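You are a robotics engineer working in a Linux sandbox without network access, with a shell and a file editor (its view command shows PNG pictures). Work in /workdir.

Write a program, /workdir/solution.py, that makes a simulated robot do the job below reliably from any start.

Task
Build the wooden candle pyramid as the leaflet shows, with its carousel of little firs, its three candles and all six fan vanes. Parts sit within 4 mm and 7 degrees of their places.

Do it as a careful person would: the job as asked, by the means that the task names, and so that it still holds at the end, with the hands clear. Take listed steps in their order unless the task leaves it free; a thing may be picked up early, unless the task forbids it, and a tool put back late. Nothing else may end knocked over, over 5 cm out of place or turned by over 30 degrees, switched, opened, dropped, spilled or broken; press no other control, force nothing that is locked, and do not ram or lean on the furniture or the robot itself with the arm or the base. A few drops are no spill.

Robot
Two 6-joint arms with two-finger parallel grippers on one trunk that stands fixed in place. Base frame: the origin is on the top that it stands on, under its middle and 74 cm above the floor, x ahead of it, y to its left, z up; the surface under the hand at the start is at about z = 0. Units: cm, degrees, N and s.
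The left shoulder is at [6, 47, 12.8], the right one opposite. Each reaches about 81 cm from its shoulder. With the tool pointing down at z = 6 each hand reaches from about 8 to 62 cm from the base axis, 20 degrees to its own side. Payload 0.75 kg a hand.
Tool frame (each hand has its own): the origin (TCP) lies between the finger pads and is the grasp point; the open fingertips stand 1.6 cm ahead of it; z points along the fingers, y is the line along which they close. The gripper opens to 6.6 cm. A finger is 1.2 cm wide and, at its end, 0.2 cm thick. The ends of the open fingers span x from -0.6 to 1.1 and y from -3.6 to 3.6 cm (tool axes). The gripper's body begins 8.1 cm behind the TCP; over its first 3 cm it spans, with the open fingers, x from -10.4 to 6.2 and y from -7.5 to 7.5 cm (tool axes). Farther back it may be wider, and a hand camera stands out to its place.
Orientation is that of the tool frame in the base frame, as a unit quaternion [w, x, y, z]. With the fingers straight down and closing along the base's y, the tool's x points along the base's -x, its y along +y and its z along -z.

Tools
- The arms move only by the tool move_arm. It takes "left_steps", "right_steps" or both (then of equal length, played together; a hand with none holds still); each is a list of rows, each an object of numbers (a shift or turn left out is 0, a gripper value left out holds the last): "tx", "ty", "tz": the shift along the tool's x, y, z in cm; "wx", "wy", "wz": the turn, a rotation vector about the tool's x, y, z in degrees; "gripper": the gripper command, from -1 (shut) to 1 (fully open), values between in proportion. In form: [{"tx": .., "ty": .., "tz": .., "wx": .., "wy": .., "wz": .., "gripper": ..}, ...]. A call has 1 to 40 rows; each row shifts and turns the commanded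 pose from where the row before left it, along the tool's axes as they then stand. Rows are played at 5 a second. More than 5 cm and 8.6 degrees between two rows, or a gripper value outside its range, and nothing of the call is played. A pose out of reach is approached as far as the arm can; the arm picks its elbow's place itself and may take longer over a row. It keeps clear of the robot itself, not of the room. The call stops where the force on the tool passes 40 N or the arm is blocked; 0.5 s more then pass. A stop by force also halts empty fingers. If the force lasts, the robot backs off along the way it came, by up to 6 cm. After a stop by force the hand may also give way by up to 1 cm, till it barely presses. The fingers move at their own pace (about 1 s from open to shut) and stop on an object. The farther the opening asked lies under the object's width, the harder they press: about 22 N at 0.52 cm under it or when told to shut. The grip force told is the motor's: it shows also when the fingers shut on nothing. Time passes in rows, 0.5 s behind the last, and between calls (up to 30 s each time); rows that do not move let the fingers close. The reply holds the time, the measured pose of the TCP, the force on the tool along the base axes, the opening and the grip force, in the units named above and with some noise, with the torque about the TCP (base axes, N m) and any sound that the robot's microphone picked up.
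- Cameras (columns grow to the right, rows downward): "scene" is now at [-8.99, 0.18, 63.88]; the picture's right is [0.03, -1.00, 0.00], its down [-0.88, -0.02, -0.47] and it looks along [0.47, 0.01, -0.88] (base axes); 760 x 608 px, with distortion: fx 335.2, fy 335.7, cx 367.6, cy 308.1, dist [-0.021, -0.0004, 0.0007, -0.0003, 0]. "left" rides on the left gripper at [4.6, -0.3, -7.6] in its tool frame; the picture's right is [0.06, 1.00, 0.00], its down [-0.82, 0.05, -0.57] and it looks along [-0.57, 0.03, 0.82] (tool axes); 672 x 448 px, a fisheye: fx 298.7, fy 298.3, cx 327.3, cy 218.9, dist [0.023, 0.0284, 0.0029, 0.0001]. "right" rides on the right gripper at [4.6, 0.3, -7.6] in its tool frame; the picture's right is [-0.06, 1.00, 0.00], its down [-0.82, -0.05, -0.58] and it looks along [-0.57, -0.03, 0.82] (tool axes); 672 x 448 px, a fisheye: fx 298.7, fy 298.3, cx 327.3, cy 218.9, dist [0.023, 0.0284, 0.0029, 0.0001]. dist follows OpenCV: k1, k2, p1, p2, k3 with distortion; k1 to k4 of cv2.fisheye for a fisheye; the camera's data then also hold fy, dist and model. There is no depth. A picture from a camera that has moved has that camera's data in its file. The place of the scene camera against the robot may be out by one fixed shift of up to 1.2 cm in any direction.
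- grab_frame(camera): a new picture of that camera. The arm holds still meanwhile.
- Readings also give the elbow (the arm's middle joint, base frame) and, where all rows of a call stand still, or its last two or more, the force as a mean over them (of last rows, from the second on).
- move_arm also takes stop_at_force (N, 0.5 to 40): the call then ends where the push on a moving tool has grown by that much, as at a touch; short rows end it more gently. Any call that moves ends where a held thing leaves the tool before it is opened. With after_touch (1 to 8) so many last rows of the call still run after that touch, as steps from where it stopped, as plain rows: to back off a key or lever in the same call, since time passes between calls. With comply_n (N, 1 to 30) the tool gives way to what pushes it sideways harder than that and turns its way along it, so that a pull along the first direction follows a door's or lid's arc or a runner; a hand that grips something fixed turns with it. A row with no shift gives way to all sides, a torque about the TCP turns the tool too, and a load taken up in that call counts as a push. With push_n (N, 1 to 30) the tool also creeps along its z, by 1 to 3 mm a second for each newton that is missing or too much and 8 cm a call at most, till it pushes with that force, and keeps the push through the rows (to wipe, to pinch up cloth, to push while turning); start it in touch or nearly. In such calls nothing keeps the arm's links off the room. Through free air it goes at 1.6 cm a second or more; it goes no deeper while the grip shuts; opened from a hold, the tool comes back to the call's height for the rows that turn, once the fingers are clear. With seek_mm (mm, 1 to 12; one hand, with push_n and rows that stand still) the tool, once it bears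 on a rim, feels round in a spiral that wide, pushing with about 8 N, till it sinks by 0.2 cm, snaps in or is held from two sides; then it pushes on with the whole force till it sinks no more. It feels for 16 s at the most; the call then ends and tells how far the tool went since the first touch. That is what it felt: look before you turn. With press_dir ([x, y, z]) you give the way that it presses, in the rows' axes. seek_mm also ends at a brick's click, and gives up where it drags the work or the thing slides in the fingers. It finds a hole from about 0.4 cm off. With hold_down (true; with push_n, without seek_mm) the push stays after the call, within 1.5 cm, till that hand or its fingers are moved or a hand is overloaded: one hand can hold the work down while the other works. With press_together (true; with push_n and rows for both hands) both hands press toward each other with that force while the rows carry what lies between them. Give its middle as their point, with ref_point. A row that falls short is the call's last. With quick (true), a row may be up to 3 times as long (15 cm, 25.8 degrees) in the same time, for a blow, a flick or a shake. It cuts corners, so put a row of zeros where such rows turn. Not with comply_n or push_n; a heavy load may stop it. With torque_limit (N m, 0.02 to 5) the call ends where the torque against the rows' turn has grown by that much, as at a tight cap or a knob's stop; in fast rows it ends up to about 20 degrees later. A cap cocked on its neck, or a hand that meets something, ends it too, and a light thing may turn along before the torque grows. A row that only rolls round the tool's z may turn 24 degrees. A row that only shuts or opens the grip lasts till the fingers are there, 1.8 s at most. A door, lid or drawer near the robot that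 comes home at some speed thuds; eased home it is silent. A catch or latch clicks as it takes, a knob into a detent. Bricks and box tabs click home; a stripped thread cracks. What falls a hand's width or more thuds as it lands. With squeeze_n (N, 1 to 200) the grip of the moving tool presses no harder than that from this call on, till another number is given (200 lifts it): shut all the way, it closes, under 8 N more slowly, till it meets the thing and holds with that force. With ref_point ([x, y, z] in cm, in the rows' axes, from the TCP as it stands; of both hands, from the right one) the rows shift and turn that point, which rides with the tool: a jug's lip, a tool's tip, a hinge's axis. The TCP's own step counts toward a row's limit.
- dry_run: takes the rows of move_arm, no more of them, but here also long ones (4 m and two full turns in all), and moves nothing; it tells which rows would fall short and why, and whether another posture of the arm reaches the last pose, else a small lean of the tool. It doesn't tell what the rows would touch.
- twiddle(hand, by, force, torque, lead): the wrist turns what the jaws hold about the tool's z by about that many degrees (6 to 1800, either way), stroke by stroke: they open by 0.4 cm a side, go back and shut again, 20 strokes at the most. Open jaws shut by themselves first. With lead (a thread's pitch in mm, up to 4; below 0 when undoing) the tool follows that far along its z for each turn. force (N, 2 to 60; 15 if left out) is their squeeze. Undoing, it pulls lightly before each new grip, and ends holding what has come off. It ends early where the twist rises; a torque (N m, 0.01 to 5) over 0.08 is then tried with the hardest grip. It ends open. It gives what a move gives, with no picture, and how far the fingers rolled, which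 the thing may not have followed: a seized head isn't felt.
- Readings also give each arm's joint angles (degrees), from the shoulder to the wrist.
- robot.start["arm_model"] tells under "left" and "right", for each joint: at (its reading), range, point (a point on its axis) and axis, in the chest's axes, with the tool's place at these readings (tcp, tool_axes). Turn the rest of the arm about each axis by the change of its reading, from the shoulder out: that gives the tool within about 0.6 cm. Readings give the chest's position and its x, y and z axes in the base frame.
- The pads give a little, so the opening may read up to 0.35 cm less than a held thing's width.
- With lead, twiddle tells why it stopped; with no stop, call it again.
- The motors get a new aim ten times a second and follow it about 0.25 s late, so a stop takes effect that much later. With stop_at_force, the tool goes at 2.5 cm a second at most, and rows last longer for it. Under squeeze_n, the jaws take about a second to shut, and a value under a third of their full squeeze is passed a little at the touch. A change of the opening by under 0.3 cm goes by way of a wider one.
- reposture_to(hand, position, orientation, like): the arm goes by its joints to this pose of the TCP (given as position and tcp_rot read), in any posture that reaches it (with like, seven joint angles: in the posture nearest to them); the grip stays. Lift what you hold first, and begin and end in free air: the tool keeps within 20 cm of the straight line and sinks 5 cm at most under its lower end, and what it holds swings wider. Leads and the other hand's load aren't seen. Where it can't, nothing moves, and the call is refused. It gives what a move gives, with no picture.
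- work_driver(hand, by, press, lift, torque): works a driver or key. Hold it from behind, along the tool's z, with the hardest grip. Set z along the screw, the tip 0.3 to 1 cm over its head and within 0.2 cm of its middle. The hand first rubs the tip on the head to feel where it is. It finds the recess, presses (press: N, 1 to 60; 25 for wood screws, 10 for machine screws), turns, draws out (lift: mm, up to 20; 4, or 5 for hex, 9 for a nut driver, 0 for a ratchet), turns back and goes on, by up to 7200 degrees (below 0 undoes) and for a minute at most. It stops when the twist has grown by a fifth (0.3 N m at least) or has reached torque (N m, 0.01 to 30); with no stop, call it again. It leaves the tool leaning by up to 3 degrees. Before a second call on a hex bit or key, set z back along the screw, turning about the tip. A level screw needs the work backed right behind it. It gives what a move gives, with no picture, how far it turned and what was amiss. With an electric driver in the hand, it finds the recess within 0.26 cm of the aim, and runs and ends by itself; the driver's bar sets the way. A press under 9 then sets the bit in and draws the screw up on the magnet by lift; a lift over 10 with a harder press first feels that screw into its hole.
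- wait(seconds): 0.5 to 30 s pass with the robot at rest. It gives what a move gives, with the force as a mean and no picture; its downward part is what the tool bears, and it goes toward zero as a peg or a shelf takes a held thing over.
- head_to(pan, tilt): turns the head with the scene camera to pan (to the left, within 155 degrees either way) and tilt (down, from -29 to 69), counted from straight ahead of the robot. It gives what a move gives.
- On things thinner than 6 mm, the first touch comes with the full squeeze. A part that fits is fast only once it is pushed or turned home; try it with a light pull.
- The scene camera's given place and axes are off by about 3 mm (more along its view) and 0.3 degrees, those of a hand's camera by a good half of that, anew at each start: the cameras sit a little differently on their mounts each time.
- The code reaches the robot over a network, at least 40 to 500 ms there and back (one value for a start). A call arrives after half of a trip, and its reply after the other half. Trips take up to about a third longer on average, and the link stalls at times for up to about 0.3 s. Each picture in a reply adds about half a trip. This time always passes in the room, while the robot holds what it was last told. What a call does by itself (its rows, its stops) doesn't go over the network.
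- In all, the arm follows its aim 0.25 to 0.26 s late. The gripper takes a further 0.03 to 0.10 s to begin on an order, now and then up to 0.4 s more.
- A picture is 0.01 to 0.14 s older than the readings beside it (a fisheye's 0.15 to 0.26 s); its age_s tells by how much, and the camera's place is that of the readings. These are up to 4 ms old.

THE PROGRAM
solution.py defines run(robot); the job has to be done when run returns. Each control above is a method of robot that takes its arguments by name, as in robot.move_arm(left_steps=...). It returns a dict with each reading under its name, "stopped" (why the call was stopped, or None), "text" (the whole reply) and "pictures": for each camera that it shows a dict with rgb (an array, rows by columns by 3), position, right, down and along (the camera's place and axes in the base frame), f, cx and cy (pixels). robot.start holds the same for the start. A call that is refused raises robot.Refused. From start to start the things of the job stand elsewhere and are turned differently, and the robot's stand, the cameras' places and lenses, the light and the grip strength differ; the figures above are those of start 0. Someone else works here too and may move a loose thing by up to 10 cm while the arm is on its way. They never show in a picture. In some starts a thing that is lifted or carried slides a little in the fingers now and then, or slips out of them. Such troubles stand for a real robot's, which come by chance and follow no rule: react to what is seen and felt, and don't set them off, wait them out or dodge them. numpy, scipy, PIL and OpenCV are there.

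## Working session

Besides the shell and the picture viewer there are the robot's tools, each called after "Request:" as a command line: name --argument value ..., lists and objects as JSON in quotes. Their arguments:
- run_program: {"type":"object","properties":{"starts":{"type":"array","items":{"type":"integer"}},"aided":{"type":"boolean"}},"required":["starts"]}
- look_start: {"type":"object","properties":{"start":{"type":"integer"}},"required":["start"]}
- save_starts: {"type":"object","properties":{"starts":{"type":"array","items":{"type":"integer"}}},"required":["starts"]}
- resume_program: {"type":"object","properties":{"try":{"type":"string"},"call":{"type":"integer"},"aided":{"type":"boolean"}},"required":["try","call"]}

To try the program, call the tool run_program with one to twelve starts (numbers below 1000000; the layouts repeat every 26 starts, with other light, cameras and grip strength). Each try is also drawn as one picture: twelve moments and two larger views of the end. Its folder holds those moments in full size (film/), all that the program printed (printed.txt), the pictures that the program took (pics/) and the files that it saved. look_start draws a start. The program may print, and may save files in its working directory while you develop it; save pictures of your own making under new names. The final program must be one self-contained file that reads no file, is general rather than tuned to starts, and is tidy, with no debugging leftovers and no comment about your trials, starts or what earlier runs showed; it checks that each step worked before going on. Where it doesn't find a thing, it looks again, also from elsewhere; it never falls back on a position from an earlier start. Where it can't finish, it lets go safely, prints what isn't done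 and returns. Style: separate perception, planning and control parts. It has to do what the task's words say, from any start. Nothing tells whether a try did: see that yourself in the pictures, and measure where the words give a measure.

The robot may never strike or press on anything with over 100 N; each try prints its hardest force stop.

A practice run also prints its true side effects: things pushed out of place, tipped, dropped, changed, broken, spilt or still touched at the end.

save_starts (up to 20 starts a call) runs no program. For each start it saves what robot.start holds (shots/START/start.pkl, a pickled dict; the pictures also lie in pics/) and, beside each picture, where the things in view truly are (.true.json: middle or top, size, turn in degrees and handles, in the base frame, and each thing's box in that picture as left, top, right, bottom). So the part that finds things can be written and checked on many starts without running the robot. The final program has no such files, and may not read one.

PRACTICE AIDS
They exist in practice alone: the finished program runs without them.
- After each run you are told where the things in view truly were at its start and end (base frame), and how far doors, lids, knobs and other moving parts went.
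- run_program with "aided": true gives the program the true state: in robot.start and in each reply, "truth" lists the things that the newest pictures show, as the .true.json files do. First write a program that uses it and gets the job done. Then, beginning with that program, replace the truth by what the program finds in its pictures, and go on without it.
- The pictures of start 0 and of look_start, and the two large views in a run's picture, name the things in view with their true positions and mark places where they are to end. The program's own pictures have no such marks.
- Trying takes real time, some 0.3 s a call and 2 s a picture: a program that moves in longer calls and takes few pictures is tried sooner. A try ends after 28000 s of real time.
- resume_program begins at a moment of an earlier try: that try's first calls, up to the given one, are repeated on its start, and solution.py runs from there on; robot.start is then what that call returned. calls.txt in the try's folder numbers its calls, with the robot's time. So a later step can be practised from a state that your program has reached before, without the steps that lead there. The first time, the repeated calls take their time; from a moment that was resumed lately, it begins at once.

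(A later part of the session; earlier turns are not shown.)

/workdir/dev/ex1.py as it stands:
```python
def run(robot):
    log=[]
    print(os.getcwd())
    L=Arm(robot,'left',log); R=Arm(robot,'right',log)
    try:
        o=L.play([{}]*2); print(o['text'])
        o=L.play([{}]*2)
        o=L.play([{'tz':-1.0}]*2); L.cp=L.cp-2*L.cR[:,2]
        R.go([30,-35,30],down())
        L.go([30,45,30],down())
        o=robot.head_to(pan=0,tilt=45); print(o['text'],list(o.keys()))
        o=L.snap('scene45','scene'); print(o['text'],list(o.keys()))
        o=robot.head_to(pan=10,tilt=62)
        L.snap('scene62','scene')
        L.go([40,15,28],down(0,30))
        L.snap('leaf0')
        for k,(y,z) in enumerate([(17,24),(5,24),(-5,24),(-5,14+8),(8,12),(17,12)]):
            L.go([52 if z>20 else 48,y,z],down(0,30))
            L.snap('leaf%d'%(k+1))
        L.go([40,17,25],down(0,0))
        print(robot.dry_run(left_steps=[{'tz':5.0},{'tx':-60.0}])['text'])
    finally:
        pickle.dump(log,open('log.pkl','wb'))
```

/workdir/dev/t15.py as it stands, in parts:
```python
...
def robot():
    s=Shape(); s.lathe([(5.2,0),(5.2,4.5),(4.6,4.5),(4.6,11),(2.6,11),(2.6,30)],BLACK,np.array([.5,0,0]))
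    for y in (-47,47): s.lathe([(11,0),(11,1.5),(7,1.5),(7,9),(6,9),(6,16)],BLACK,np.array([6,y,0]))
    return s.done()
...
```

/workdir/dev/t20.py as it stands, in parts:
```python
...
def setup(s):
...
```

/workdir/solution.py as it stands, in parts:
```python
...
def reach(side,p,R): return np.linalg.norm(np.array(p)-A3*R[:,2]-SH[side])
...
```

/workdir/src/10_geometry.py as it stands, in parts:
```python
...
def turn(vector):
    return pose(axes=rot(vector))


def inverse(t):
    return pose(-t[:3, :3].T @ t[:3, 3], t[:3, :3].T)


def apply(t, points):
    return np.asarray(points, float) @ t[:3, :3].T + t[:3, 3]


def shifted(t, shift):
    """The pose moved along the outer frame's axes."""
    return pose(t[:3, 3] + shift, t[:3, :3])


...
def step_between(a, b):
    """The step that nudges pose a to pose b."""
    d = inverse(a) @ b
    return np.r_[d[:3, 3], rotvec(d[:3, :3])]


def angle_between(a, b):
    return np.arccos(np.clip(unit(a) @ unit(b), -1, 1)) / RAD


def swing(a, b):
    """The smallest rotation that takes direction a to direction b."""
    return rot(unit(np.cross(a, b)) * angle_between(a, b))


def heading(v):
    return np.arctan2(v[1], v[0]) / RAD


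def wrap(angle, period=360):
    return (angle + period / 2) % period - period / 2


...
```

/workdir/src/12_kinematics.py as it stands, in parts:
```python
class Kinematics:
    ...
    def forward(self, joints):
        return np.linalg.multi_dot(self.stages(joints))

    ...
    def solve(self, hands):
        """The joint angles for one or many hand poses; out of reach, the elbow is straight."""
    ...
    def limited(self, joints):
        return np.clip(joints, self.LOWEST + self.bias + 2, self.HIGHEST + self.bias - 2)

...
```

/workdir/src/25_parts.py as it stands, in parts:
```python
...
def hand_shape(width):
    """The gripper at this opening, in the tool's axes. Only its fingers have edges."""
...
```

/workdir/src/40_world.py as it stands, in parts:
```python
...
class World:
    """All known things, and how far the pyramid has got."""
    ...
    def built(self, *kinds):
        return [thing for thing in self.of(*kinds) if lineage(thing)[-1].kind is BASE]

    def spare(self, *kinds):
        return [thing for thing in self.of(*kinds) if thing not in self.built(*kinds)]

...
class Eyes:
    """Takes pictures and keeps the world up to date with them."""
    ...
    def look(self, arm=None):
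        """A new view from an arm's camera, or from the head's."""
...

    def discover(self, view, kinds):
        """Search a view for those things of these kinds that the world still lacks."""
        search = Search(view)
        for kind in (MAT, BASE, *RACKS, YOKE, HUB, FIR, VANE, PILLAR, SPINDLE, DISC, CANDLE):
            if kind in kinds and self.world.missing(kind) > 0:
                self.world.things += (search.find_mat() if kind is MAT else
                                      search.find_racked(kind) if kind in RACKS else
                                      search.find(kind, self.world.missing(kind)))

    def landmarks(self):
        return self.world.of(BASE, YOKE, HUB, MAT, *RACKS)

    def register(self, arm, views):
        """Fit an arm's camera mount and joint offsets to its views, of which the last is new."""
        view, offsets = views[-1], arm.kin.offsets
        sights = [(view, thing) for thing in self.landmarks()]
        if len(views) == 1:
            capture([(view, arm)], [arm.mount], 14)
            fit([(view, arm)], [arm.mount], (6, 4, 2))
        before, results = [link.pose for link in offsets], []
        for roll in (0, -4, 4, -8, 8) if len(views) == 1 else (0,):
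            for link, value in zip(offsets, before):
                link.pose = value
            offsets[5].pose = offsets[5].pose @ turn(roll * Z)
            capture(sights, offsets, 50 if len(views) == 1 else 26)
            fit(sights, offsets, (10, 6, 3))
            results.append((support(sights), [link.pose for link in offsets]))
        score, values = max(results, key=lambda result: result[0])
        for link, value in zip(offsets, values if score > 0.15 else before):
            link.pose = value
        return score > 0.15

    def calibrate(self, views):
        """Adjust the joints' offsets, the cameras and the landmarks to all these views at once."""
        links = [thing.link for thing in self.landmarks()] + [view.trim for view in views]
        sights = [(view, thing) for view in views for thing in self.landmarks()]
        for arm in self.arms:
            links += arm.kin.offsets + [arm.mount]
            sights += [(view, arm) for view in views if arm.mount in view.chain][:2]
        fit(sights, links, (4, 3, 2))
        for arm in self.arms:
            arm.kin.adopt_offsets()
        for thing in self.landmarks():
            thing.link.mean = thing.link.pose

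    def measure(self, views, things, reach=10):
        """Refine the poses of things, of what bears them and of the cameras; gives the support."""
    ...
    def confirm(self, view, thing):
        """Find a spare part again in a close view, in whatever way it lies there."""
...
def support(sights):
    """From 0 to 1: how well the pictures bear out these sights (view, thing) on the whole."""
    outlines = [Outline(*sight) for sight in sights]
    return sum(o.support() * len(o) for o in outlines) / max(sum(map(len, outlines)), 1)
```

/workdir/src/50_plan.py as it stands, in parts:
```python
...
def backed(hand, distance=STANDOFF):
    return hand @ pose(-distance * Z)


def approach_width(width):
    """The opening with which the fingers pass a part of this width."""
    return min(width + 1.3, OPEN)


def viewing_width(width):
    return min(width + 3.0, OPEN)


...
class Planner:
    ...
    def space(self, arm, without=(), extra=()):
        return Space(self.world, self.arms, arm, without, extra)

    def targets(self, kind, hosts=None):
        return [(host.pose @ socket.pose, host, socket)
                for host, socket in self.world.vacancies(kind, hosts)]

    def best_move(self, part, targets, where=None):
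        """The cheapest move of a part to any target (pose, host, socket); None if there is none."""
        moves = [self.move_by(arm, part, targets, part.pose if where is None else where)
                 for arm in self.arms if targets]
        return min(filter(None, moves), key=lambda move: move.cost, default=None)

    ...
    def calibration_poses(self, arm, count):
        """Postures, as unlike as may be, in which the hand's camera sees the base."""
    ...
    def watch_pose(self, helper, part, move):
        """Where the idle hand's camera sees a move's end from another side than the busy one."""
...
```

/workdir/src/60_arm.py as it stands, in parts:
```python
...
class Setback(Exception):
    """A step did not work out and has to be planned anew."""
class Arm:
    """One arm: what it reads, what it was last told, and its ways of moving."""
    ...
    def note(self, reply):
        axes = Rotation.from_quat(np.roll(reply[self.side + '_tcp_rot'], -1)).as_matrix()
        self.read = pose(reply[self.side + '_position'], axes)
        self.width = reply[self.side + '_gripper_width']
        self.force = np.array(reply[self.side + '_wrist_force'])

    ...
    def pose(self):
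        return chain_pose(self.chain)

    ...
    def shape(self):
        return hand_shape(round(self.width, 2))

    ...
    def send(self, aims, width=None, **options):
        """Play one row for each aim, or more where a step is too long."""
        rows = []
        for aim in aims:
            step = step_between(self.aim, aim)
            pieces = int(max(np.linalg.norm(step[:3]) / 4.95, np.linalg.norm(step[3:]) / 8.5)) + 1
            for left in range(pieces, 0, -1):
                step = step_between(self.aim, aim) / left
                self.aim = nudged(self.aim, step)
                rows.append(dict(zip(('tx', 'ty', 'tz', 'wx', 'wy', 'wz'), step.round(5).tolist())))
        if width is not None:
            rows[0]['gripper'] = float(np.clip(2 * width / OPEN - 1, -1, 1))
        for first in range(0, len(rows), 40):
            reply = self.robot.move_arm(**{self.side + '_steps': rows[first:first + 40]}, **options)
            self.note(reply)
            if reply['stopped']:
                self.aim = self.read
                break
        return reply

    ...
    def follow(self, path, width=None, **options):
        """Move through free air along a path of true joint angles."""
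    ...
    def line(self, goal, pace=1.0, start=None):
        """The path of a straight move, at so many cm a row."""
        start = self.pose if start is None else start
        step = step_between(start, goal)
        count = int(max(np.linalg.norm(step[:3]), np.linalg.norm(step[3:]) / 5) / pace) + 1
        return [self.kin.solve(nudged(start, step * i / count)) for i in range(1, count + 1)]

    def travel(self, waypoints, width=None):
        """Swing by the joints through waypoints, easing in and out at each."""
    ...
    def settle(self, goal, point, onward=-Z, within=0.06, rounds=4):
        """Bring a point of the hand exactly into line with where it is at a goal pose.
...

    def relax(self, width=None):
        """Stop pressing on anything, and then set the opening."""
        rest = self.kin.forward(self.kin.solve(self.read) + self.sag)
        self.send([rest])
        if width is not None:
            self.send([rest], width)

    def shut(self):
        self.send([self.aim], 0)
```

View /tmp/a.png

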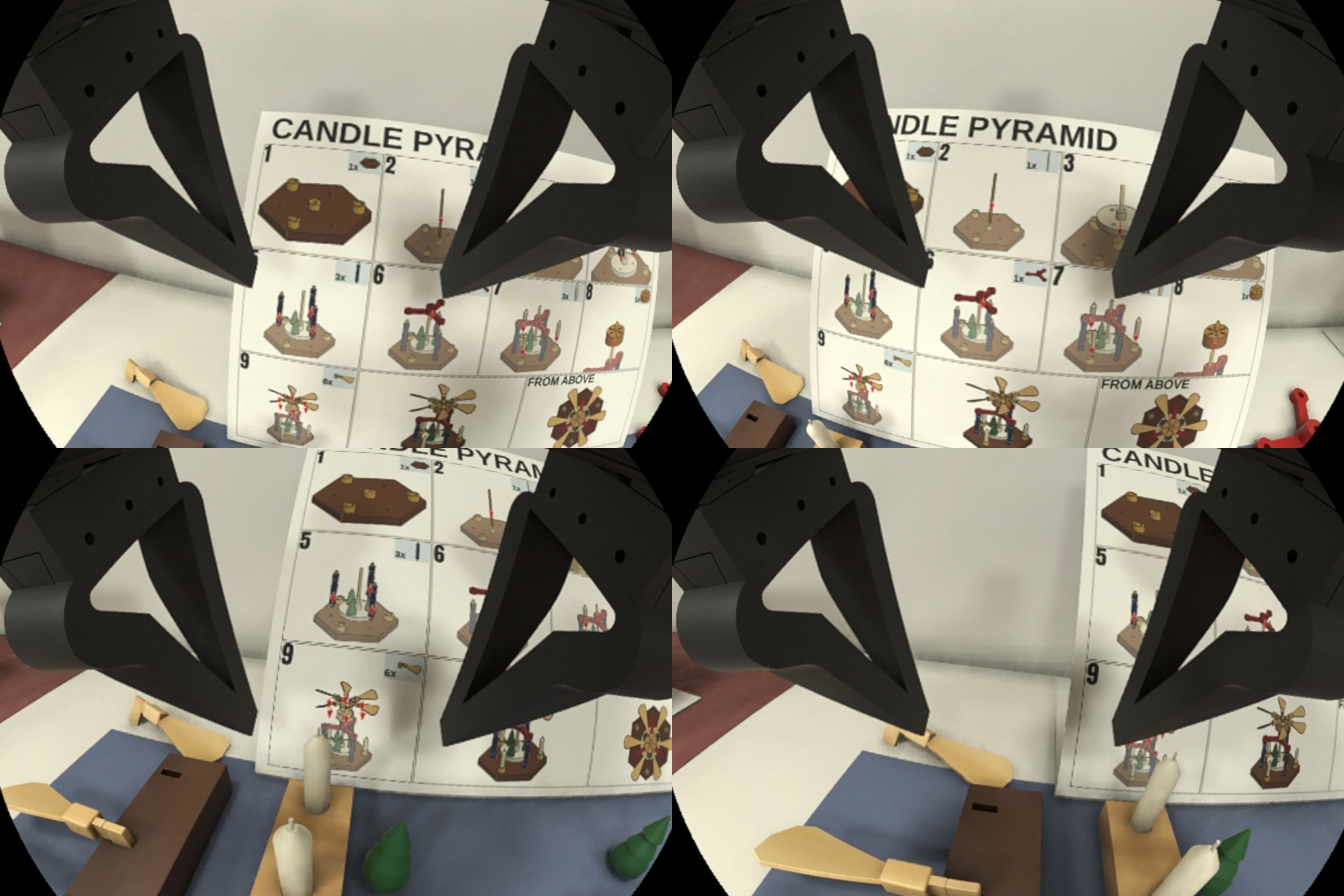

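```bash
cd /workdir; cat > src/70_job.py <<'E'
# ======================================================================================
# Control 2: the steps of the job
# ======================================================================================

PARKS = {'left': (25, 43, 28), 'right': (25, -36, 28)}
IN_HAND = (0.15, 0.15, 0.15, 3, 3, 3)
GAP = 0.45              # how far over its socket a part is lined up
THREADED = (DISC, YOKE, HUB)


def nearest_alike(kind, goal, near):
    """Of the poses in which a part looks as at the goal, the one nearest to another pose."""
    upright = swing(near[:3, 2], goal[:3, 2]) @ near[:3, 0]
    spin = heading(goal[:3, :3].T @ upright)
    return goal @ turn((spin - (wrap(spin, kind.symmetry) if kind.symmetry else 0)) * Z)


class Builder:
    def __init__(self, robot):
        self.robot = robot
        self.arms = [Arm(robot, side) for side in PARKS]
        self.world = World()
        self.eyes = Eyes(robot, self.arms, self.world)
        self.planner = Planner(self.arms, self.world)

    def other(self, arm):
        return self.arms[arm is self.arms[0]]

    def go(self, arm, hand, width=None):
        held = [thing for thing in self.world.things if thing.host is arm]
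        load = apply(held[0].link.pose, held[0].kind.cloud) if held else None
        route = self.planner.space(arm).route(arm.kin.solve(hand), max(arm.width, width or 0), load)
        if route is None:
            raise Setback(f'no free way for the {arm.side} arm')
        arm.travel(route, width)

    def parking(self, arm):
        place = np.array(PARKS[arm.side], float)
        return pose(place, rot(heading(place - arm.kin.shoulder) * Z) @ rot(180 * Y))

    def prepare(self):
        for arm in self.arms:
            raised = shifted(arm.pose, max(28 - arm.pose[2, 3], 0) * Z)
            arm.travel([arm.kin.limited(arm.kin.solve(hand)) for hand in (raised, self.parking(arm))])
        self.robot.head_to(pan=12, tilt=58)
        views = [self.eyes.look()]
        self.eyes.discover(views[0], (MAT, BASE, *RACKS, *LEAFLET))
        for arm in self.arms:
            own = []
            for joints in self.planner.calibration_poses(arm, 5):
                self.go(arm, arm.kin.forward(joints))
                own.append(self.eyes.look(arm))
                if not self.eyes.register(arm, own):
                    own.pop()
                elif own:
                    self.eyes.calibrate(views + own)
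            views += own
            self.go(arm, self.parking(arm))

    def choose(self, kind):
        options = [(self.planner.best_move(part, self.planner.targets(kind)), part)
                   for part in self.world.spare(kind)]
        options = [option for option in options if option[0]]
        if not options:
            raise Setback(f'no way to move a {kind.name}')
        return min(options, key=lambda option: option[0].cost)

    def pick(self, part, move):
        arm = move.arm
        self.go(arm, backed(part.pose @ move.grasp), viewing_width(move.width))
        before = part.pose
        if not self.eyes.confirm(self.eyes.look(arm), part):
            raise Setback(f'the {part.kind.name} is not there')
        hand = nearest_alike(part.kind, part.pose, before) @ move.grasp
        arm.follow(arm.line(backed(hand)) * 2, approach_width(move.width))
        arm.reach(hand)
        arm.shut()
        if abs(arm.width - move.width + 0.15) > 0.4:
            raise Setback(f'the {part.kind.name} is not in the fingers')
        rise = (part.socket.travel if part.socket else 0) + HOVER
        part.put(part.pose, IN_HAND, arm)
        arm.follow(arm.line(shifted(arm.pose, rise * Z), 0.6))
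        self.eyes.measure([self.eyes.look(arm)], [part], 14)

    def entry(self, part, move):
        """The part's pose at home and where it first meets its socket."""
        home = nearest_alike(part.kind, move.host.pose @ move.socket.pose, part.pose)
        if part.kind in THREADED:
            return home, pose(apply(self.world.built(SPINDLE)[0].pose, 17.5 * Z), home[:3, :3])
        return home, home @ pose(move.travel * Z)

    def line_up(self, part, move):
        arm, helper = move.arm, self.other(move.arm)
        marks = [move.host] + (self.world.built(SPINDLE) if part.kind in THREADED else [])
        for attempt in range(4):
            self.eyes.measure([self.eyes.look(arm), self.eyes.look(helper)], [part] + marks)
            home, entry = self.entry(part, move)
            miss = step_between(entry @ pose(GAP * Z), part.pose)
            if np.hypot(*miss[:2]) < 0.08 and abs(miss[2]) < 0.25 and np.abs(miss[3:]).max() < 1.5:
                break
            arm.settle(entry @ pose(GAP * Z) @ inverse(part.link.pose), part.link.pose[:3, 3])

    def insert(self, part, move):
        arm = move.arm
        home, entry = self.entry(part, move)
        grasp = inverse(part.link.pose)
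        arm.follow(arm.line(entry @ pose(-0.55 * Z) @ grasp, 0.25))
        if (entry[2, 3] - part.pose[2, 3]) > 0.3:
            arm.follow(arm.line(home @ pose(0.2 * Z) @ grasp, 0.8))
        arm.press(-home[:3, 2], 10, 3)

    def release(self, part, move):
        arm = move.arm
        part.put(part.pose, IN_HAND, move.host, move.socket)
        arm.relax(approach_width(move.width))
        arm.follow(arm.line(backed(arm.pose)))
        self.eyes.measure([self.eyes.look(arm), self.eyes.look(self.other(arm))], [part])

    def fit_next(self, kind):
        move, part = self.choose(kind)
        arm, helper = move.arm, self.other(move.arm)
        watch = self.planner.watch_pose(helper, part, move)
        self.go(helper, self.parking(helper), OPEN)
        self.pick(part, move)
        self.go(arm, shifted(move.place, (move.travel + HOVER) * Z))
        self.go(helper, watch, OPEN)
        self.line_up(part, move)
        self.insert(part, move)
        self.release(part, move)

    def build(self):
        for kind, count in LEAFLET.items():
            while len(self.world.built(kind)) < count:
                self.fit_next(kind)


def run(robot):
    builder = Builder(robot)
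    builder.prepare()
    builder.build()
E
python3 - <<'E'
import re
p='/workdir/src/60_arm.py'; s=open(p).read()
s=s.replace("rows[0]['gripper']","rows[len(rows) // 3]['gripper']")
s=s.replace('''    def relax(self''','''    def reach(self, goal, within=0.15):
        """Move straight to a pose nearby, and once more if friction left the hand off it."""
        target = self.kin.solve(goal)
        for _ in range(3):
            self.follow(self.line(goal) + [target])
            if np.linalg.norm(goal[:3, 3] - self.pose[:3, 3]) < within:
                break
            self.sag = np.clip(self.sag + 0.8 * (target - self.joints), -1.5, 1.5)

    def press(self, direction, force, seek=None):
        options = {'seek_mm': seek} if seek else {}
        reply = self.send([self.aim] * 5, push_n=force, **options,
                          press_dir=(self.pose[:3, :3].T @ direction).tolist())
        self.aim, self.sag = self.read, np.zeros(6)
        return reply

    def relax(self''')
open(p,'w').write(s)
E
cat > dev/tail.py <<'E'


# ---------------------------------------------------------------- development wrapper
import pickle as _pk, time as _tm, os as _os, traceback as _tb, io as _io
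np.set_printoptions(precision=2, suppress=True, linewidth=200)
_LOG = open('log.txt', 'w'); _S = dict(n=0, t=0, k=0, truth=None, B=None, moves=[])
def note(*a): print('[%d %.0fs]' % (_S['n'], _S['t']), *a, file=_LOG, flush=True)
class Proxy:
    def __init__(s, r): s._r = r; s.start = r.start; s.Refused = r.Refused
    def __getattr__(s, name):
        f = getattr(s._r, name)
        def g(**kw):
            _S['n'] += 1
            o = f(**kw); _S['t'] = o.get('t', _S['t'])
            if o.get('truth'): _S['truth'] = o['truth']
            if name == 'move_arm':
                side = 'left' if 'left_steps' in kw else 'right'; rows = kw[side + '_steps']
                opt = {k: v for k, v in kw.items() if 'steps' not in k and k != 'press_dir'}
                _S['last'] = '%s n%d %s g%s F%s w%.2f gf%s %s' % (side[0], len(rows), opt or '', [round(r['gripper'], 2) for r in rows if 'gripper' in r], o[side + '_wrist_force'], o[side + '_gripper_width'], o[side + '_grasp_force'], o['stopped'] or '')
                extra = [l for l in o['text'].split('\n') if not l.startswith(('left_', 'right_', 'chest', 'head', 't:'))]
                if extra: _S['last'] += ' | ' + ' '.join(extra)[:400]
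            return o
        return g
def _wrap(cls, name, after=None, before=None):
    f = getattr(cls, name, None)
    if f is None: return
    def g(*a, **k):
        b = before(*a, **k) if before else None
        t0 = _tm.process_time(); r = f(*a, **k); _S['cpu'] = _tm.process_time() - t0
        if after: after(r, b, *a, **k)
        return r
    setattr(cls, name, g)
def _nm(t): return t.kind.name if isinstance(t, Thing) else t.side
def _desc(t): return '%s@%s tilt%.1f yaw%.0f' % (t.kind.name, t.pose[:3, 3], angle_between(t.pose[:3, 2], Z), heading(t.pose[:3, 0]))
_KINDS = {k.name: k for k in (*LEAFLET, *RACKS, BASE, MAT, SURROUNDINGS, TRUNK)}
class _P(_pk.Pickler):
    def persistent_id(s, o):
        if isinstance(o, Kind): return ('k', o.name)
        if isinstance(o, Socket): return [('s', k.name, k.sockets.index(o)) for k in _KINDS.values() if o in k.sockets][0]
        if isinstance(o, Proxy): return ('r',)
        if isinstance(o, type) and globals().get(o.__name__) is o and not o.__module__.startswith('scipy'): return ('c', o.__name__)
        if isinstance(o, Shape):
            for k in _KINDS.values():
                if k.shape is o: return ('h', k.name)
            return ('w', round(2 * abs(o.corners[0][0, 1]), 2))
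        if isinstance(o, np.ndarray) and o.ndim == 3 and o.shape[0] > 400:
            return ('i', cv2.imencode('.png', o)[1].tobytes()) if o.dtype == np.uint8 else ('n',)
class _U(_pk.Unpickler):
    def persistent_load(s, p):
        return {'k': lambda: _KINDS[p[1]], 's': lambda: _KINDS[p[1]].sockets[p[2]], 'r': lambda: _S.get('robot'), 'c': lambda: globals()[p[1]], 'h': lambda: _KINDS[p[1]].shape,
                'w': lambda: hand_shape(p[1]), 'n': lambda: None, 'i': lambda: cv2.imdecode(np.frombuffer(p[1], np.uint8), 1)}[p[0]]()
def _dump(name, o):
    _os.makedirs('dbg', exist_ok=True)
    with open('dbg/' + name + '.pkl', 'wb') as f: _P(f).dump(o)
def _truth(t):
    T = _S['truth']; T = (T['things'] if isinstance(T, dict) else T) or []
    c = [x for x in T if x['name'].split()[-1] == t.kind.name]
    if not c: return ''
    x = min(c, key=lambda x: np.linalg.norm(x['centre'] - t.middle))
    return 'TRUE %s tilt%s yaw%s z%s est%s' % (x['centre'], x['tilt'], x['yaw'], x['foot_top_z'], t.middle)
def _send(r, b, s, aims, width=None, **k):
    _S['moves'].append(dict(n=_S['n'], side=s.side, aim=s.kin.solve(aims[-1]), read=s.kin.solve(s.read), sag=s.sag, F=s.force, aims=np.array([s.kin.solve(a) for a in aims])))
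    note('   mv', _S['last'], 'at', s.pose[:3, 3], 'lead', s.kin.solve(aims[-1]) - s.kin.solve(s.read))
def _hooks():
    _wrap(Arm, 'send', _send)
    _wrap(Arm, 'follow', lambda r, b, s, path, *a, **k: note('      miss', s.kin.forward(path[-1])[:3, 3] - s.pose[:3, 3], 'dq', path[-1] - s.joints, 'sag', s.sag))
    _wrap(Arm, 'settle', lambda r, b, s, *a, **k: note('  settled', r))
    _wrap(Eyes, 'discover', lambda r, b, s, v, k: note('discover', [_desc(t) for t in s.world.things if t not in b], 'cpu%.1f' % _S['cpu']), lambda s, v, k: (_dump('%04d_discover' % _S['n'], (s, v, k)), list(s.world.things))[1])
    _wrap(Eyes, 'register', lambda r, b, s, a, vs: note('register', a.side, r, 'support %.2f' % support([(vs[-1], t) for t in s.landmarks()]), 'cpu%.1f' % _S['cpu']))
    _wrap(Eyes, 'calibrate', lambda r, b, s, vs: (note('calibrate', [a.kin.bias for a in s.arms], 'trim', step_between(np.eye(4), vs[-1].trim.pose), _truth(s.world.of(BASE)[0]), 'cpu%.1f' % _S['cpu']), _dump('calib', (s, vs))))
    _wrap(Eyes, 'measure', lambda r, b, s, vs, ts, *a: note('  measure', ['%s %.2f' % (_desc(t), x) for t, x in zip(ts, r)], 'trims', [step_between(np.eye(4), v.trim.pose) for v in vs], _truth(ts[0]), 'cpu%.1f' % _S['cpu']), lambda s, vs, ts, *a: _dump('%04d_measure' % _S['n'], (s, vs, ts, a)))
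    _wrap(Eyes, 'confirm', lambda r, b, s, v, t: note('  confirm', r, _desc(t), 'cpu%.1f' % _S['cpu']), lambda s, v, t: _dump('%04d_confirm' % _S['n'], (s, v, t)))
    _wrap(Builder, 'choose', lambda r, b, s, k: note('choose', _desc(r[1]), r[0].arm.side, 'cost %.2f' % r[0].cost, 'pick', r[0].arm.kin.solve(r[1].pose @ r[0].grasp), 'place', r[0].arm.kin.solve(r[0].place), 'cpu%.1f' % _S['cpu']))
    _wrap(Builder, 'entry', lambda r, b, s, p, m: note('  rel entry', step_between(r[1], p.pose), 'in hand', p.link.pose[:3, 3]))
    for n in ('insert', 'release'):
        _wrap(Builder, n, lambda r, b, s, p, m, n=n: note(' ', n, 'rel home', step_between(nearest_alike(p.kind, m.host.pose @ m.socket.pose if m.socket else m.goal, p.pose), p.pose)))
    _wrap(Builder, 'fit_next', None, lambda s, k: (note('=====', k.name, len(s.world.built(k)) + 1), _dump('ck%04d' % _S['n'], s)))
_run = run
def run(robot):
    _hooks(); robot = _S['robot'] = Proxy(robot)
    try:
        if RESUME:
            _S['n'] = int(RESUME[-8:-4]); B = _U(open(RESUME, 'rb')).load(); B.build()
        else: _run(robot)
    except Exception:
        note(_tb.format_exc()); print(_tb.format_exc()[-600:])
    _pk.dump(_S['moves'], open('moves.pkl', 'wb')); print('calls', _S['n'], 't', _S['t'])
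E
cat > dev/build.sh <<'E'
#!/bin/bash
# usage: build.sh final | dev [checkpoint] [extra.py]
cd /workdir
python3 - "$@" <<'P'
import sys,glob
a=sys.argv[1:]+['']*3
s='\n\n\n'.join(open(f).read().strip('\n') for f in sorted(glob.glob('src/*.py')))+'\n'
if a[0]!='final':
    s+='\nRESUME = %r\n'%(a[1] and '/workdir/'+a[1])+(open(a[2]).read() if a[2] else '')+open('dev/tail.py').read()
compile(s,'s','exec'); open('solution.py','w').write(s); print(len(s.split('\n')),'lines')
P
E
chmod +x dev/build.sh; dev/build.sh dev
cat > dev/t21.py <<'E'
from t20 import *
s=int(sys.argv[1]); arms,w=setup(s); P=Planner(arms,w)
for a in arms:
    t0=time.time(); park=a.read; C=P.calibration_poses(a,5); print(time.time()-t0)
    for q in C:
        t0=time.time(); r=P.space(a).route(q,OPEN); print(q,a.kin.forward(q)[:3,3],r and len(r),time.time()-t0); a.read=a.kin.forward(q)
    a.read=park
for k in LEAFLET:
    while w.spare(k):
        ms=[(P.best_move(p,P.targets(k)),p) for p in w.spare(k)]; ms=[m for m in ms if m[0]]
        if not ms: print('none',k.name); break
        m,p=min(ms,key=lambda m:m[0].cost); a=m.arm; h=arms[a is arms[0]]
        t0=time.time(); wp=P.watch_pose(h,p,m); t1=time.time()
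        park=a.read; r=P.space(a).route(a.kin.solve(backed(p.pose@m.grasp)),viewing_width(m.width)); t2=time.time()
        a.read=p.pose@m.grasp; rise=(p.socket.travel if p.socket else 0)+HOVER; p.put(p.pose,IN_SOCKET,a); a.read=shifted(a.read,rise*Z)
        hv=shifted(m.place,(m.travel+HOVER)*Z)
        r2=P.space(a).route(a.kin.solve(hv),m.width,apply(p.link.pose,k.cloud)); t3=time.time(); a.read=hv
        r3=wp is not None and P.space(h).route(h.kin.solve(wp),OPEN)
        print(k.name,a.side,wp is not None and apply(wp,h.mount.pose[:3,3])-m.goal[:3,3]-m.travel*Z,apply(hv,a.mount.pose[:3,3])-m.goal[:3,3]-m.travel*Z,[x and len(x) for x in (r,r2,r3)],np.diff([t0,t1,t2,t3]))
        p.put(m.goal,IN_SOCKET,m.host,m.socket); a.read=park
E
cd dev; OMP_NUM_THREADS=1 python3 t21.py 3
```

```text
1916 lines
0.31006956100463867
[-81.43  44.21  29.3   25.44 113.19 -65.58] [20.83  1.46 25.1 ] 1 0.6055300235748291
[-67.46  -2.23  92.48  15.16  69.86  -3.13] [24.16 16.01 25.1 ] 1 0.5914580821990967
[-41.53 -25.85 128.43 -22.24  39.22  16.16] [24.15 24.54 19.01] 1 0.5920276641845703
[-27.87  46.46  25.67 -25.69 114.5   65.08] [44.61 17.67 24.94] 1 0.6255166530609131
[-11.15   7.74 100.09 -44.67  70.9  112.93] [37.55 27.27 19.14] 1 0.618079662322998
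0.20520257949829102
[  25.91   39.41   55.13   42.42   85.04 -108.44] [ 45.   -13.12  19.27] 1 0.6276748180389404
[ 43.52  58.49  15.96  25.36 102.31 -44.09] [40.56 -2.64 18.69] 1 0.594628095626831
[50.81 16.66 71.29 14.11 71.48 -0.06] [31.32 -8.61 25.03] 1 0.596055269241333
[ 78.48  56.43  19.6  -25.2  100.75  44.51] [25.21  5.5  18.81] 1 0.5971503257751465
[ 84.6    3.01 105.02 -40.91  47.72  50.63] [19.34 -8.62 19.27] 1 0.6029708385467529
spindle right [12.27 14.76 13.07] [-3.59 -7.05 13.88] [1, 2, 1] [0.19 0.63 0.66]
disc right [ 1.94 11.3  14.27] [ 0.55 -9.57  4.99] [1, 2, 1] [0.2  0.63 1.02]
fir right [10.17 11.05 10.32] [-8.68 -2.03  7.34] [2, 2, 1] [0.18 0.65 0.78]
fir right [ 2.64 14.41 18.13] [ 3.51 -8.19  7.34] [1, 3, 1] [0.18 0.63 0.9 ]
fir left [ -3.59 -14.21  18.13] [3.42 8.03 7.48] [1, 3, 1] [0.14 0.68 1.16]
pillar left [ 14.19 -19.61  16.37] [-7.11  2.98 12.54] [2, 2, 1] [0.2  0.66 0.69]
pillar right [-18.71  11.46   7.29] [-4.76 -6.32 12.43] [2, 1, 2] [0.17 0.61 0.62]
pillar left [  4.48 -23.79  16.37] [ 5.23  5.66 12.54] [2, 3, 1] [0.18 0.67 1.21]
yoke right [ 6.13 13.31 18.13] [-2.35 -7.71  8.84] [1, 2, 1] [0.18 0.61 0.68]
candle left [  8.84 -20.08   7.29] [-7.11  2.98 10.49] [1, 2, 1] [0.18 0.64 0.63]
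candle left [  0.18 -27.67   9.08] [ 1.7   7.52 10.49] [1, 2, 1] [0.12 0.63 0.73]
candle left [  3.53 -21.66   7.29] [-5.14  2.05 13.82] [1, 3, 1] [0.18 0.66 1.52]
hub right [-1.34 14.59 18.13] [-3.59 -7.05  7.88] [1, 2, 1] [0.2  0.65 0.82]
vane left [ -4.64 -21.45   7.29] [-6.68  4.31 11.17] [1, 2, 1] [0.1  0.63 0.66]
vane left [  9.05 -14.6    5.79] [ 0.39  7.93 11.17] [1, 2, 1] [0.09 0.63 0.66]
vane left [ -5.87 -21.15   7.29] [-3.85  2.32 10.08] [1, 2, 1] [0.11 0.65 1.42]
vane left [-21.94  -0.18   7.29] [-0.12 -4.99 12.62] [1, 3, 2] [0.12 0.63 1.83]
vane left [ 11.03 -18.97   7.29] [-2.8  -1.66 11.17] [1, 2, 1] [0.09 0.59 1.19]
vane left [-20.97  -6.48   7.29] [-4.38 -2.39 12.62] [1, 2, 2] [0.11 0.59 0.86]
```

Request:
run_program --starts '[3,4,7]' --aided true

```text
start 3: the program ran to its end; ended at 578 s after 296 calls; force stops 0; side effects: py pillar is still touched; picture: runs/008_start3/film.png
truly, at the start (base frame, cm): pyramid base middle [36.1, 5.6, 1.8], turned -95.0 degrees; spindle middle [37.3, -12.4, 9.4], turned -91.0 degrees; carousel disc middle [32.2, -23.4, 1.4], turned -151.0 degrees; three-armed yoke middle [49.1, -26.4, 1.4], turned -180.0 degrees; fan hub middle [44.3, -10.7, 2.4], turned -77.0 degrees; little fir middle [15.2, 1.8, 2.7], turned 118.0 degrees; pillar middle [21.2, -12.1, 7.4], turned -91.0 degrees; pyramid candle middle [34.5, 22.5, 3.9], turned -86.0 degrees; little fir middle [37.4, 44.6, 2.7], turned 150.0 degrees; pillar middle [26.5, -12.1, 7.4], turned -91.0 degrees; pyramid candle middle [39.8, 22.8, 3.9], turned -86.0 degrees; little fir middle [17.3, 10.1, 2.7], turned -5.0 degrees; pillar middle [31.8, -12.2, 7.4], turned -91.0 degrees; pyramid candle middle [45.1, 23.2, 3.9],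 turned -86.0 degrees; fan vane middle [3.9, 22.9, 0.7], turned 92.0 degrees; fan vane middle [22.5, 47.2, 0.7], turned -165.0 degrees
truly, at the end (base frame, cm): pyramid base middle [36.1, 5.7, 1.8], turned -95.0 degrees; spindle middle [36.2, 5.5, 9.2], turned -168.0 degrees; three-armed yoke middle [49.1, -26.4, 1.4], turned -180.0 degrees; fan hub middle [44.3, -10.7, 2.4], turned -77.0 degrees; little fir middle [40.5, 8.2, 3.0], turned 174.0 degrees; pyramid candle middle [34.5, 22.5, 3.9], turned -86.0 degrees; little fir middle [25.1, 3.9, 2.0], turned 88.0 degrees; pillar middle [32.9, -1.0, 2.8], turned 124.0 degrees; pyramid candle middle [39.8, 22.8, 3.9], turned -86.0 degrees; little fir middle [36.6, 10.6, 3.0], turned 55.0 degrees; pillar middle [31.6, -11.8, 9.2], turned -93.0 degrees; pyramid candle middle [45.1, 23.2, 3.9], turned -86.0 degrees; fan vane middle [3.9, 22.9, 0.7], turned 92.0 degrees; fan vane middle [22.5, 47.2, 0.7], turned -165.0 degrees; fan vane middle [30.1, 35.4, 2.6], turned 90.0 degrees; fan vane middle [35.4, 35.4, 2.6], turned 90.0 degrees
uild()
    ~~~~~~~~~~~~~^^
  File "solution.py", line 1820, in build
    self.fit_next(kind)
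    ~~~~~~~~~~~~~^^^^^^
  File "solution.py", line 1857, in g
    t0 = _tm.process_time(); r = f(*a, **k); _S['cpu'] = _tm.process_time() - t0
                                 ~^^^^^^^^^
  File "solution.py", line 1811, in fit_next
    self.go(arm, shifted(move.place, (move.travel + HOVER) * Z))
    ~~~~~~~^^^^^^^^^^^^^^^^^^^^^^^^^^^^^^^^^^^^^^^^^^^^^^^^^^^^^
  File "solution.py", line 1720, in go
    raise Setback(f'no free way for the {arm.side} arm')
<run_path>.Setback: no free way for the left arm

calls 296 t 577.9

start 4: the program ran to its end; ended at 1450 s after 711 calls; force stops 0; side effects: none; picture: runs/008_start4/film.png
truly, at the start (base frame, cm): pyramid base middle [29.2, 7.1, 1.8], turned 92.0 degrees; spindle middle [39.9, -9.3, 9.4], turned -85.0 degrees; carousel disc middle [22.1, -25.0, 1.4], turned 139.0 degrees; three-armed yoke middle [44.5, -23.9, 1.4], turned 82.0 degrees; fan hub middle [47.7, -10.3, 2.4], turned -172.0 degrees; little fir middle [15.0, -3.2, 2.7], turned 85.0 degrees; pillar middle [23.8, -10.6, 7.4], turned -85.0 degrees; pyramid candle middle [39.0, 21.9, 3.9], turned -87.0 degrees; little fir middle [15.3, 20.6, 2.7], turned -13.0 degrees; pillar middle [29.1, -10.1, 7.4], turned -85.0 degrees; pyramid candle middle [44.3, 22.2, 3.9], turned -87.0 degrees; little fir middle [50.3, 12.7, 2.7], turned -110.0 degrees; pillar middle [34.4, -9.7, 7.4], turned -85.0 degrees; pyramid candle middle [49.6, 22.5, 3.9], turned -87.0 degrees; fan vane middle [24.5, 35.4, 2.6], turned 90.0 degrees; fan vane middle [4.6, 28.0, 0.7], turned -118.0 degrees
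truly, at the end (base frame, cm): pyramid base middle [29.2, 7.4, 1.8], turned 92.0 degrees; spindle middle [29.2, 7.4, 9.2], turned -164.0 degrees; carousel disc middle [29.1, 7.4, 4.8], turned -131.0 degrees; three-armed yoke middle [29.9, 8.8, 12.9], turned -29.0 degrees; fan hub middle [19.7, 1.3, 3.6], turned 173.0 degrees; little fir middle [32.2, 8.4, 6.6], turned 90.0 degrees; pillar middle [22.5, 7.2, 6.8], turned -80.0 degrees; pyramid candle middle [24.8, 14.5, 5.3], turned -106.0 degrees; little fir middle [28.5, 4.2, 6.6], turned 7.0 degrees; pillar middle [32.6, 1.8, 6.8], turned -44.0 degrees; little fir middle [26.7, 9.5, 6.6], turned -107.0 degrees; pillar middle [32.3, 13.2, 6.8], turned -103.0 degrees; pyramid candle middle [25.2, 0.1, 5.3], turned -7.0 degrees; fan vane middle [19.4, 13.6, 2.1], turned -55.0 degrees; fan vane middle [41.7, 4.6, 1.1], turned -122.0 degrees; fan vane middle [30.3, -0.1, 3.1], turned -100.0 degrees
 ~~~~^^^^^^^
  File "solution.py", line 1826, in run
    builder.build()
    ~~~~~~~~~~~~~^^
  File "solution.py", line 1820, in build
    self.fit_next(kind)
    ~~~~~~~~~~~~~^^^^^^
  File "solution.py", line 1857, in g
    t0 = _tm.process_time(); r = f(*a, **k); _S['cpu'] = _tm.process_time() - t0
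                                 ~^^^^^^^^^
  File "solution.py", line 1810, in fit_next
    self.pick(part, move)
    ~~~~~~~~~^^^^^^^^^^^^
  File "solution.py", line 1765, in pick
    raise Setback(f'the {part.kind.name} is not in the fingers')
<run_path>.Setback: the vane is not in the fingers

calls 711 t 1449.6

start 7: the program ran to its end; ended at 423 s after 185 calls; force stops 3, the hardest at 51 N; side effects: none; picture: runs/008_start7/film.png
truly, at the start (base frame, cm): pyramid base middle [28.8, 10.5, 1.8], turned -90.0 degrees; spindle middle [28.9, -5.0, 9.4], turned -94.0 degrees; carousel disc middle [17.3, -15.5, 1.4], turned -84.0 degrees; three-armed yoke middle [34.4, -19.5, 1.4], turned -95.0 degrees; fan hub middle [44.4, 0.7, 2.4], turned -179.0 degrees; little fir middle [13.5, 21.4, 2.7], turned -54.0 degrees; pillar middle [12.9, -3.8, 7.4], turned -94.0 degrees; pyramid candle middle [35.4, 26.5, 3.9], turned -90.0 degrees; little fir middle [30.6, 30.6, 2.3], turned 122.0 degrees; pillar middle [18.2, -4.2, 7.4], turned -94.0 degrees; pyramid candle middle [40.7, 26.5, 3.9], turned -90.0 degrees; little fir middle [10.8, 28.8, 2.7], turned -72.0 degrees; pillar middle [23.5, -4.5, 7.4], turned -94.0 degrees; pyramid candle middle [46.0, 26.5, 3.9], turned -90.0 degrees; fan vane middle [19.8, 40.7, 2.6], turned 94.0 degrees; fan vane middle [2.0, 29.8, 0.7], turned 132.0 degrees
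truly, at the end (base frame, cm): pyramid base middle [28.8, 10.6, 1.8], turned -90.0 degrees; spindle middle [28.7, 10.6, 9.2], turned -165.0 degrees; carousel disc middle [28.8, 10.6, 4.8], turned 141.0 degrees; three-armed yoke middle [34.4, -19.5, 1.4], turned -95.0 degrees; fan hub middle [44.4, 0.7, 2.4], turned -179.0 degrees; little fir middle [26.1, 13.2, 6.9], turned -17.0 degrees; pillar middle [12.6, -3.9, 7.4], turned -95.0 degrees; pyramid candle middle [35.4, 26.4, 3.9], turned -90.0 degrees; little fir middle [31.5, 29.3, 2.3], turned 92.0 degrees; pillar middle [17.9, -4.4, 7.4], turned -96.0 degrees; pyramid candle middle [40.7, 26.4, 3.9], turned -90.0 degrees; little fir middle [35.3, 16.0, 3.0], turned 119.0 degrees; pillar middle [23.1, -4.9, 7.4], turned -95.0 degrees; pyramid candle middle [46.0, 26.5, 3.9], turned -90.0 degrees; fan vane middle [20.7, 38.0, 2.6], turned 97.0 degrees; fan vane middle [2.0, 29.8, 0.7], turned 132.0 degrees
  ~~~~^^^^^^^
  File "solution.py", line 1826, in run
    builder.build()
    ~~~~~~~~~~~~~^^
  File "solution.py", line 1820, in build
    self.fit_next(kind)
    ~~~~~~~~~~~~~^^^^^^
  File "solution.py", line 1857, in g
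    t0 = _tm.process_time(); r = f(*a, **k); _S['cpu'] = _tm.process_time() - t0
                                 ~^^^^^^^^^
  File "solution.py", line 1810, in fit_next
    self.pick(part, move)
    ~~~~~~~~~^^^^^^^^^^^^
  File "solution.py", line 1765, in pick
    raise Setback(f'the {part.kind.name} is not in the fingers')
<run_path>.Setback: the fir is not in the fingers

calls 185 t 422.6
```

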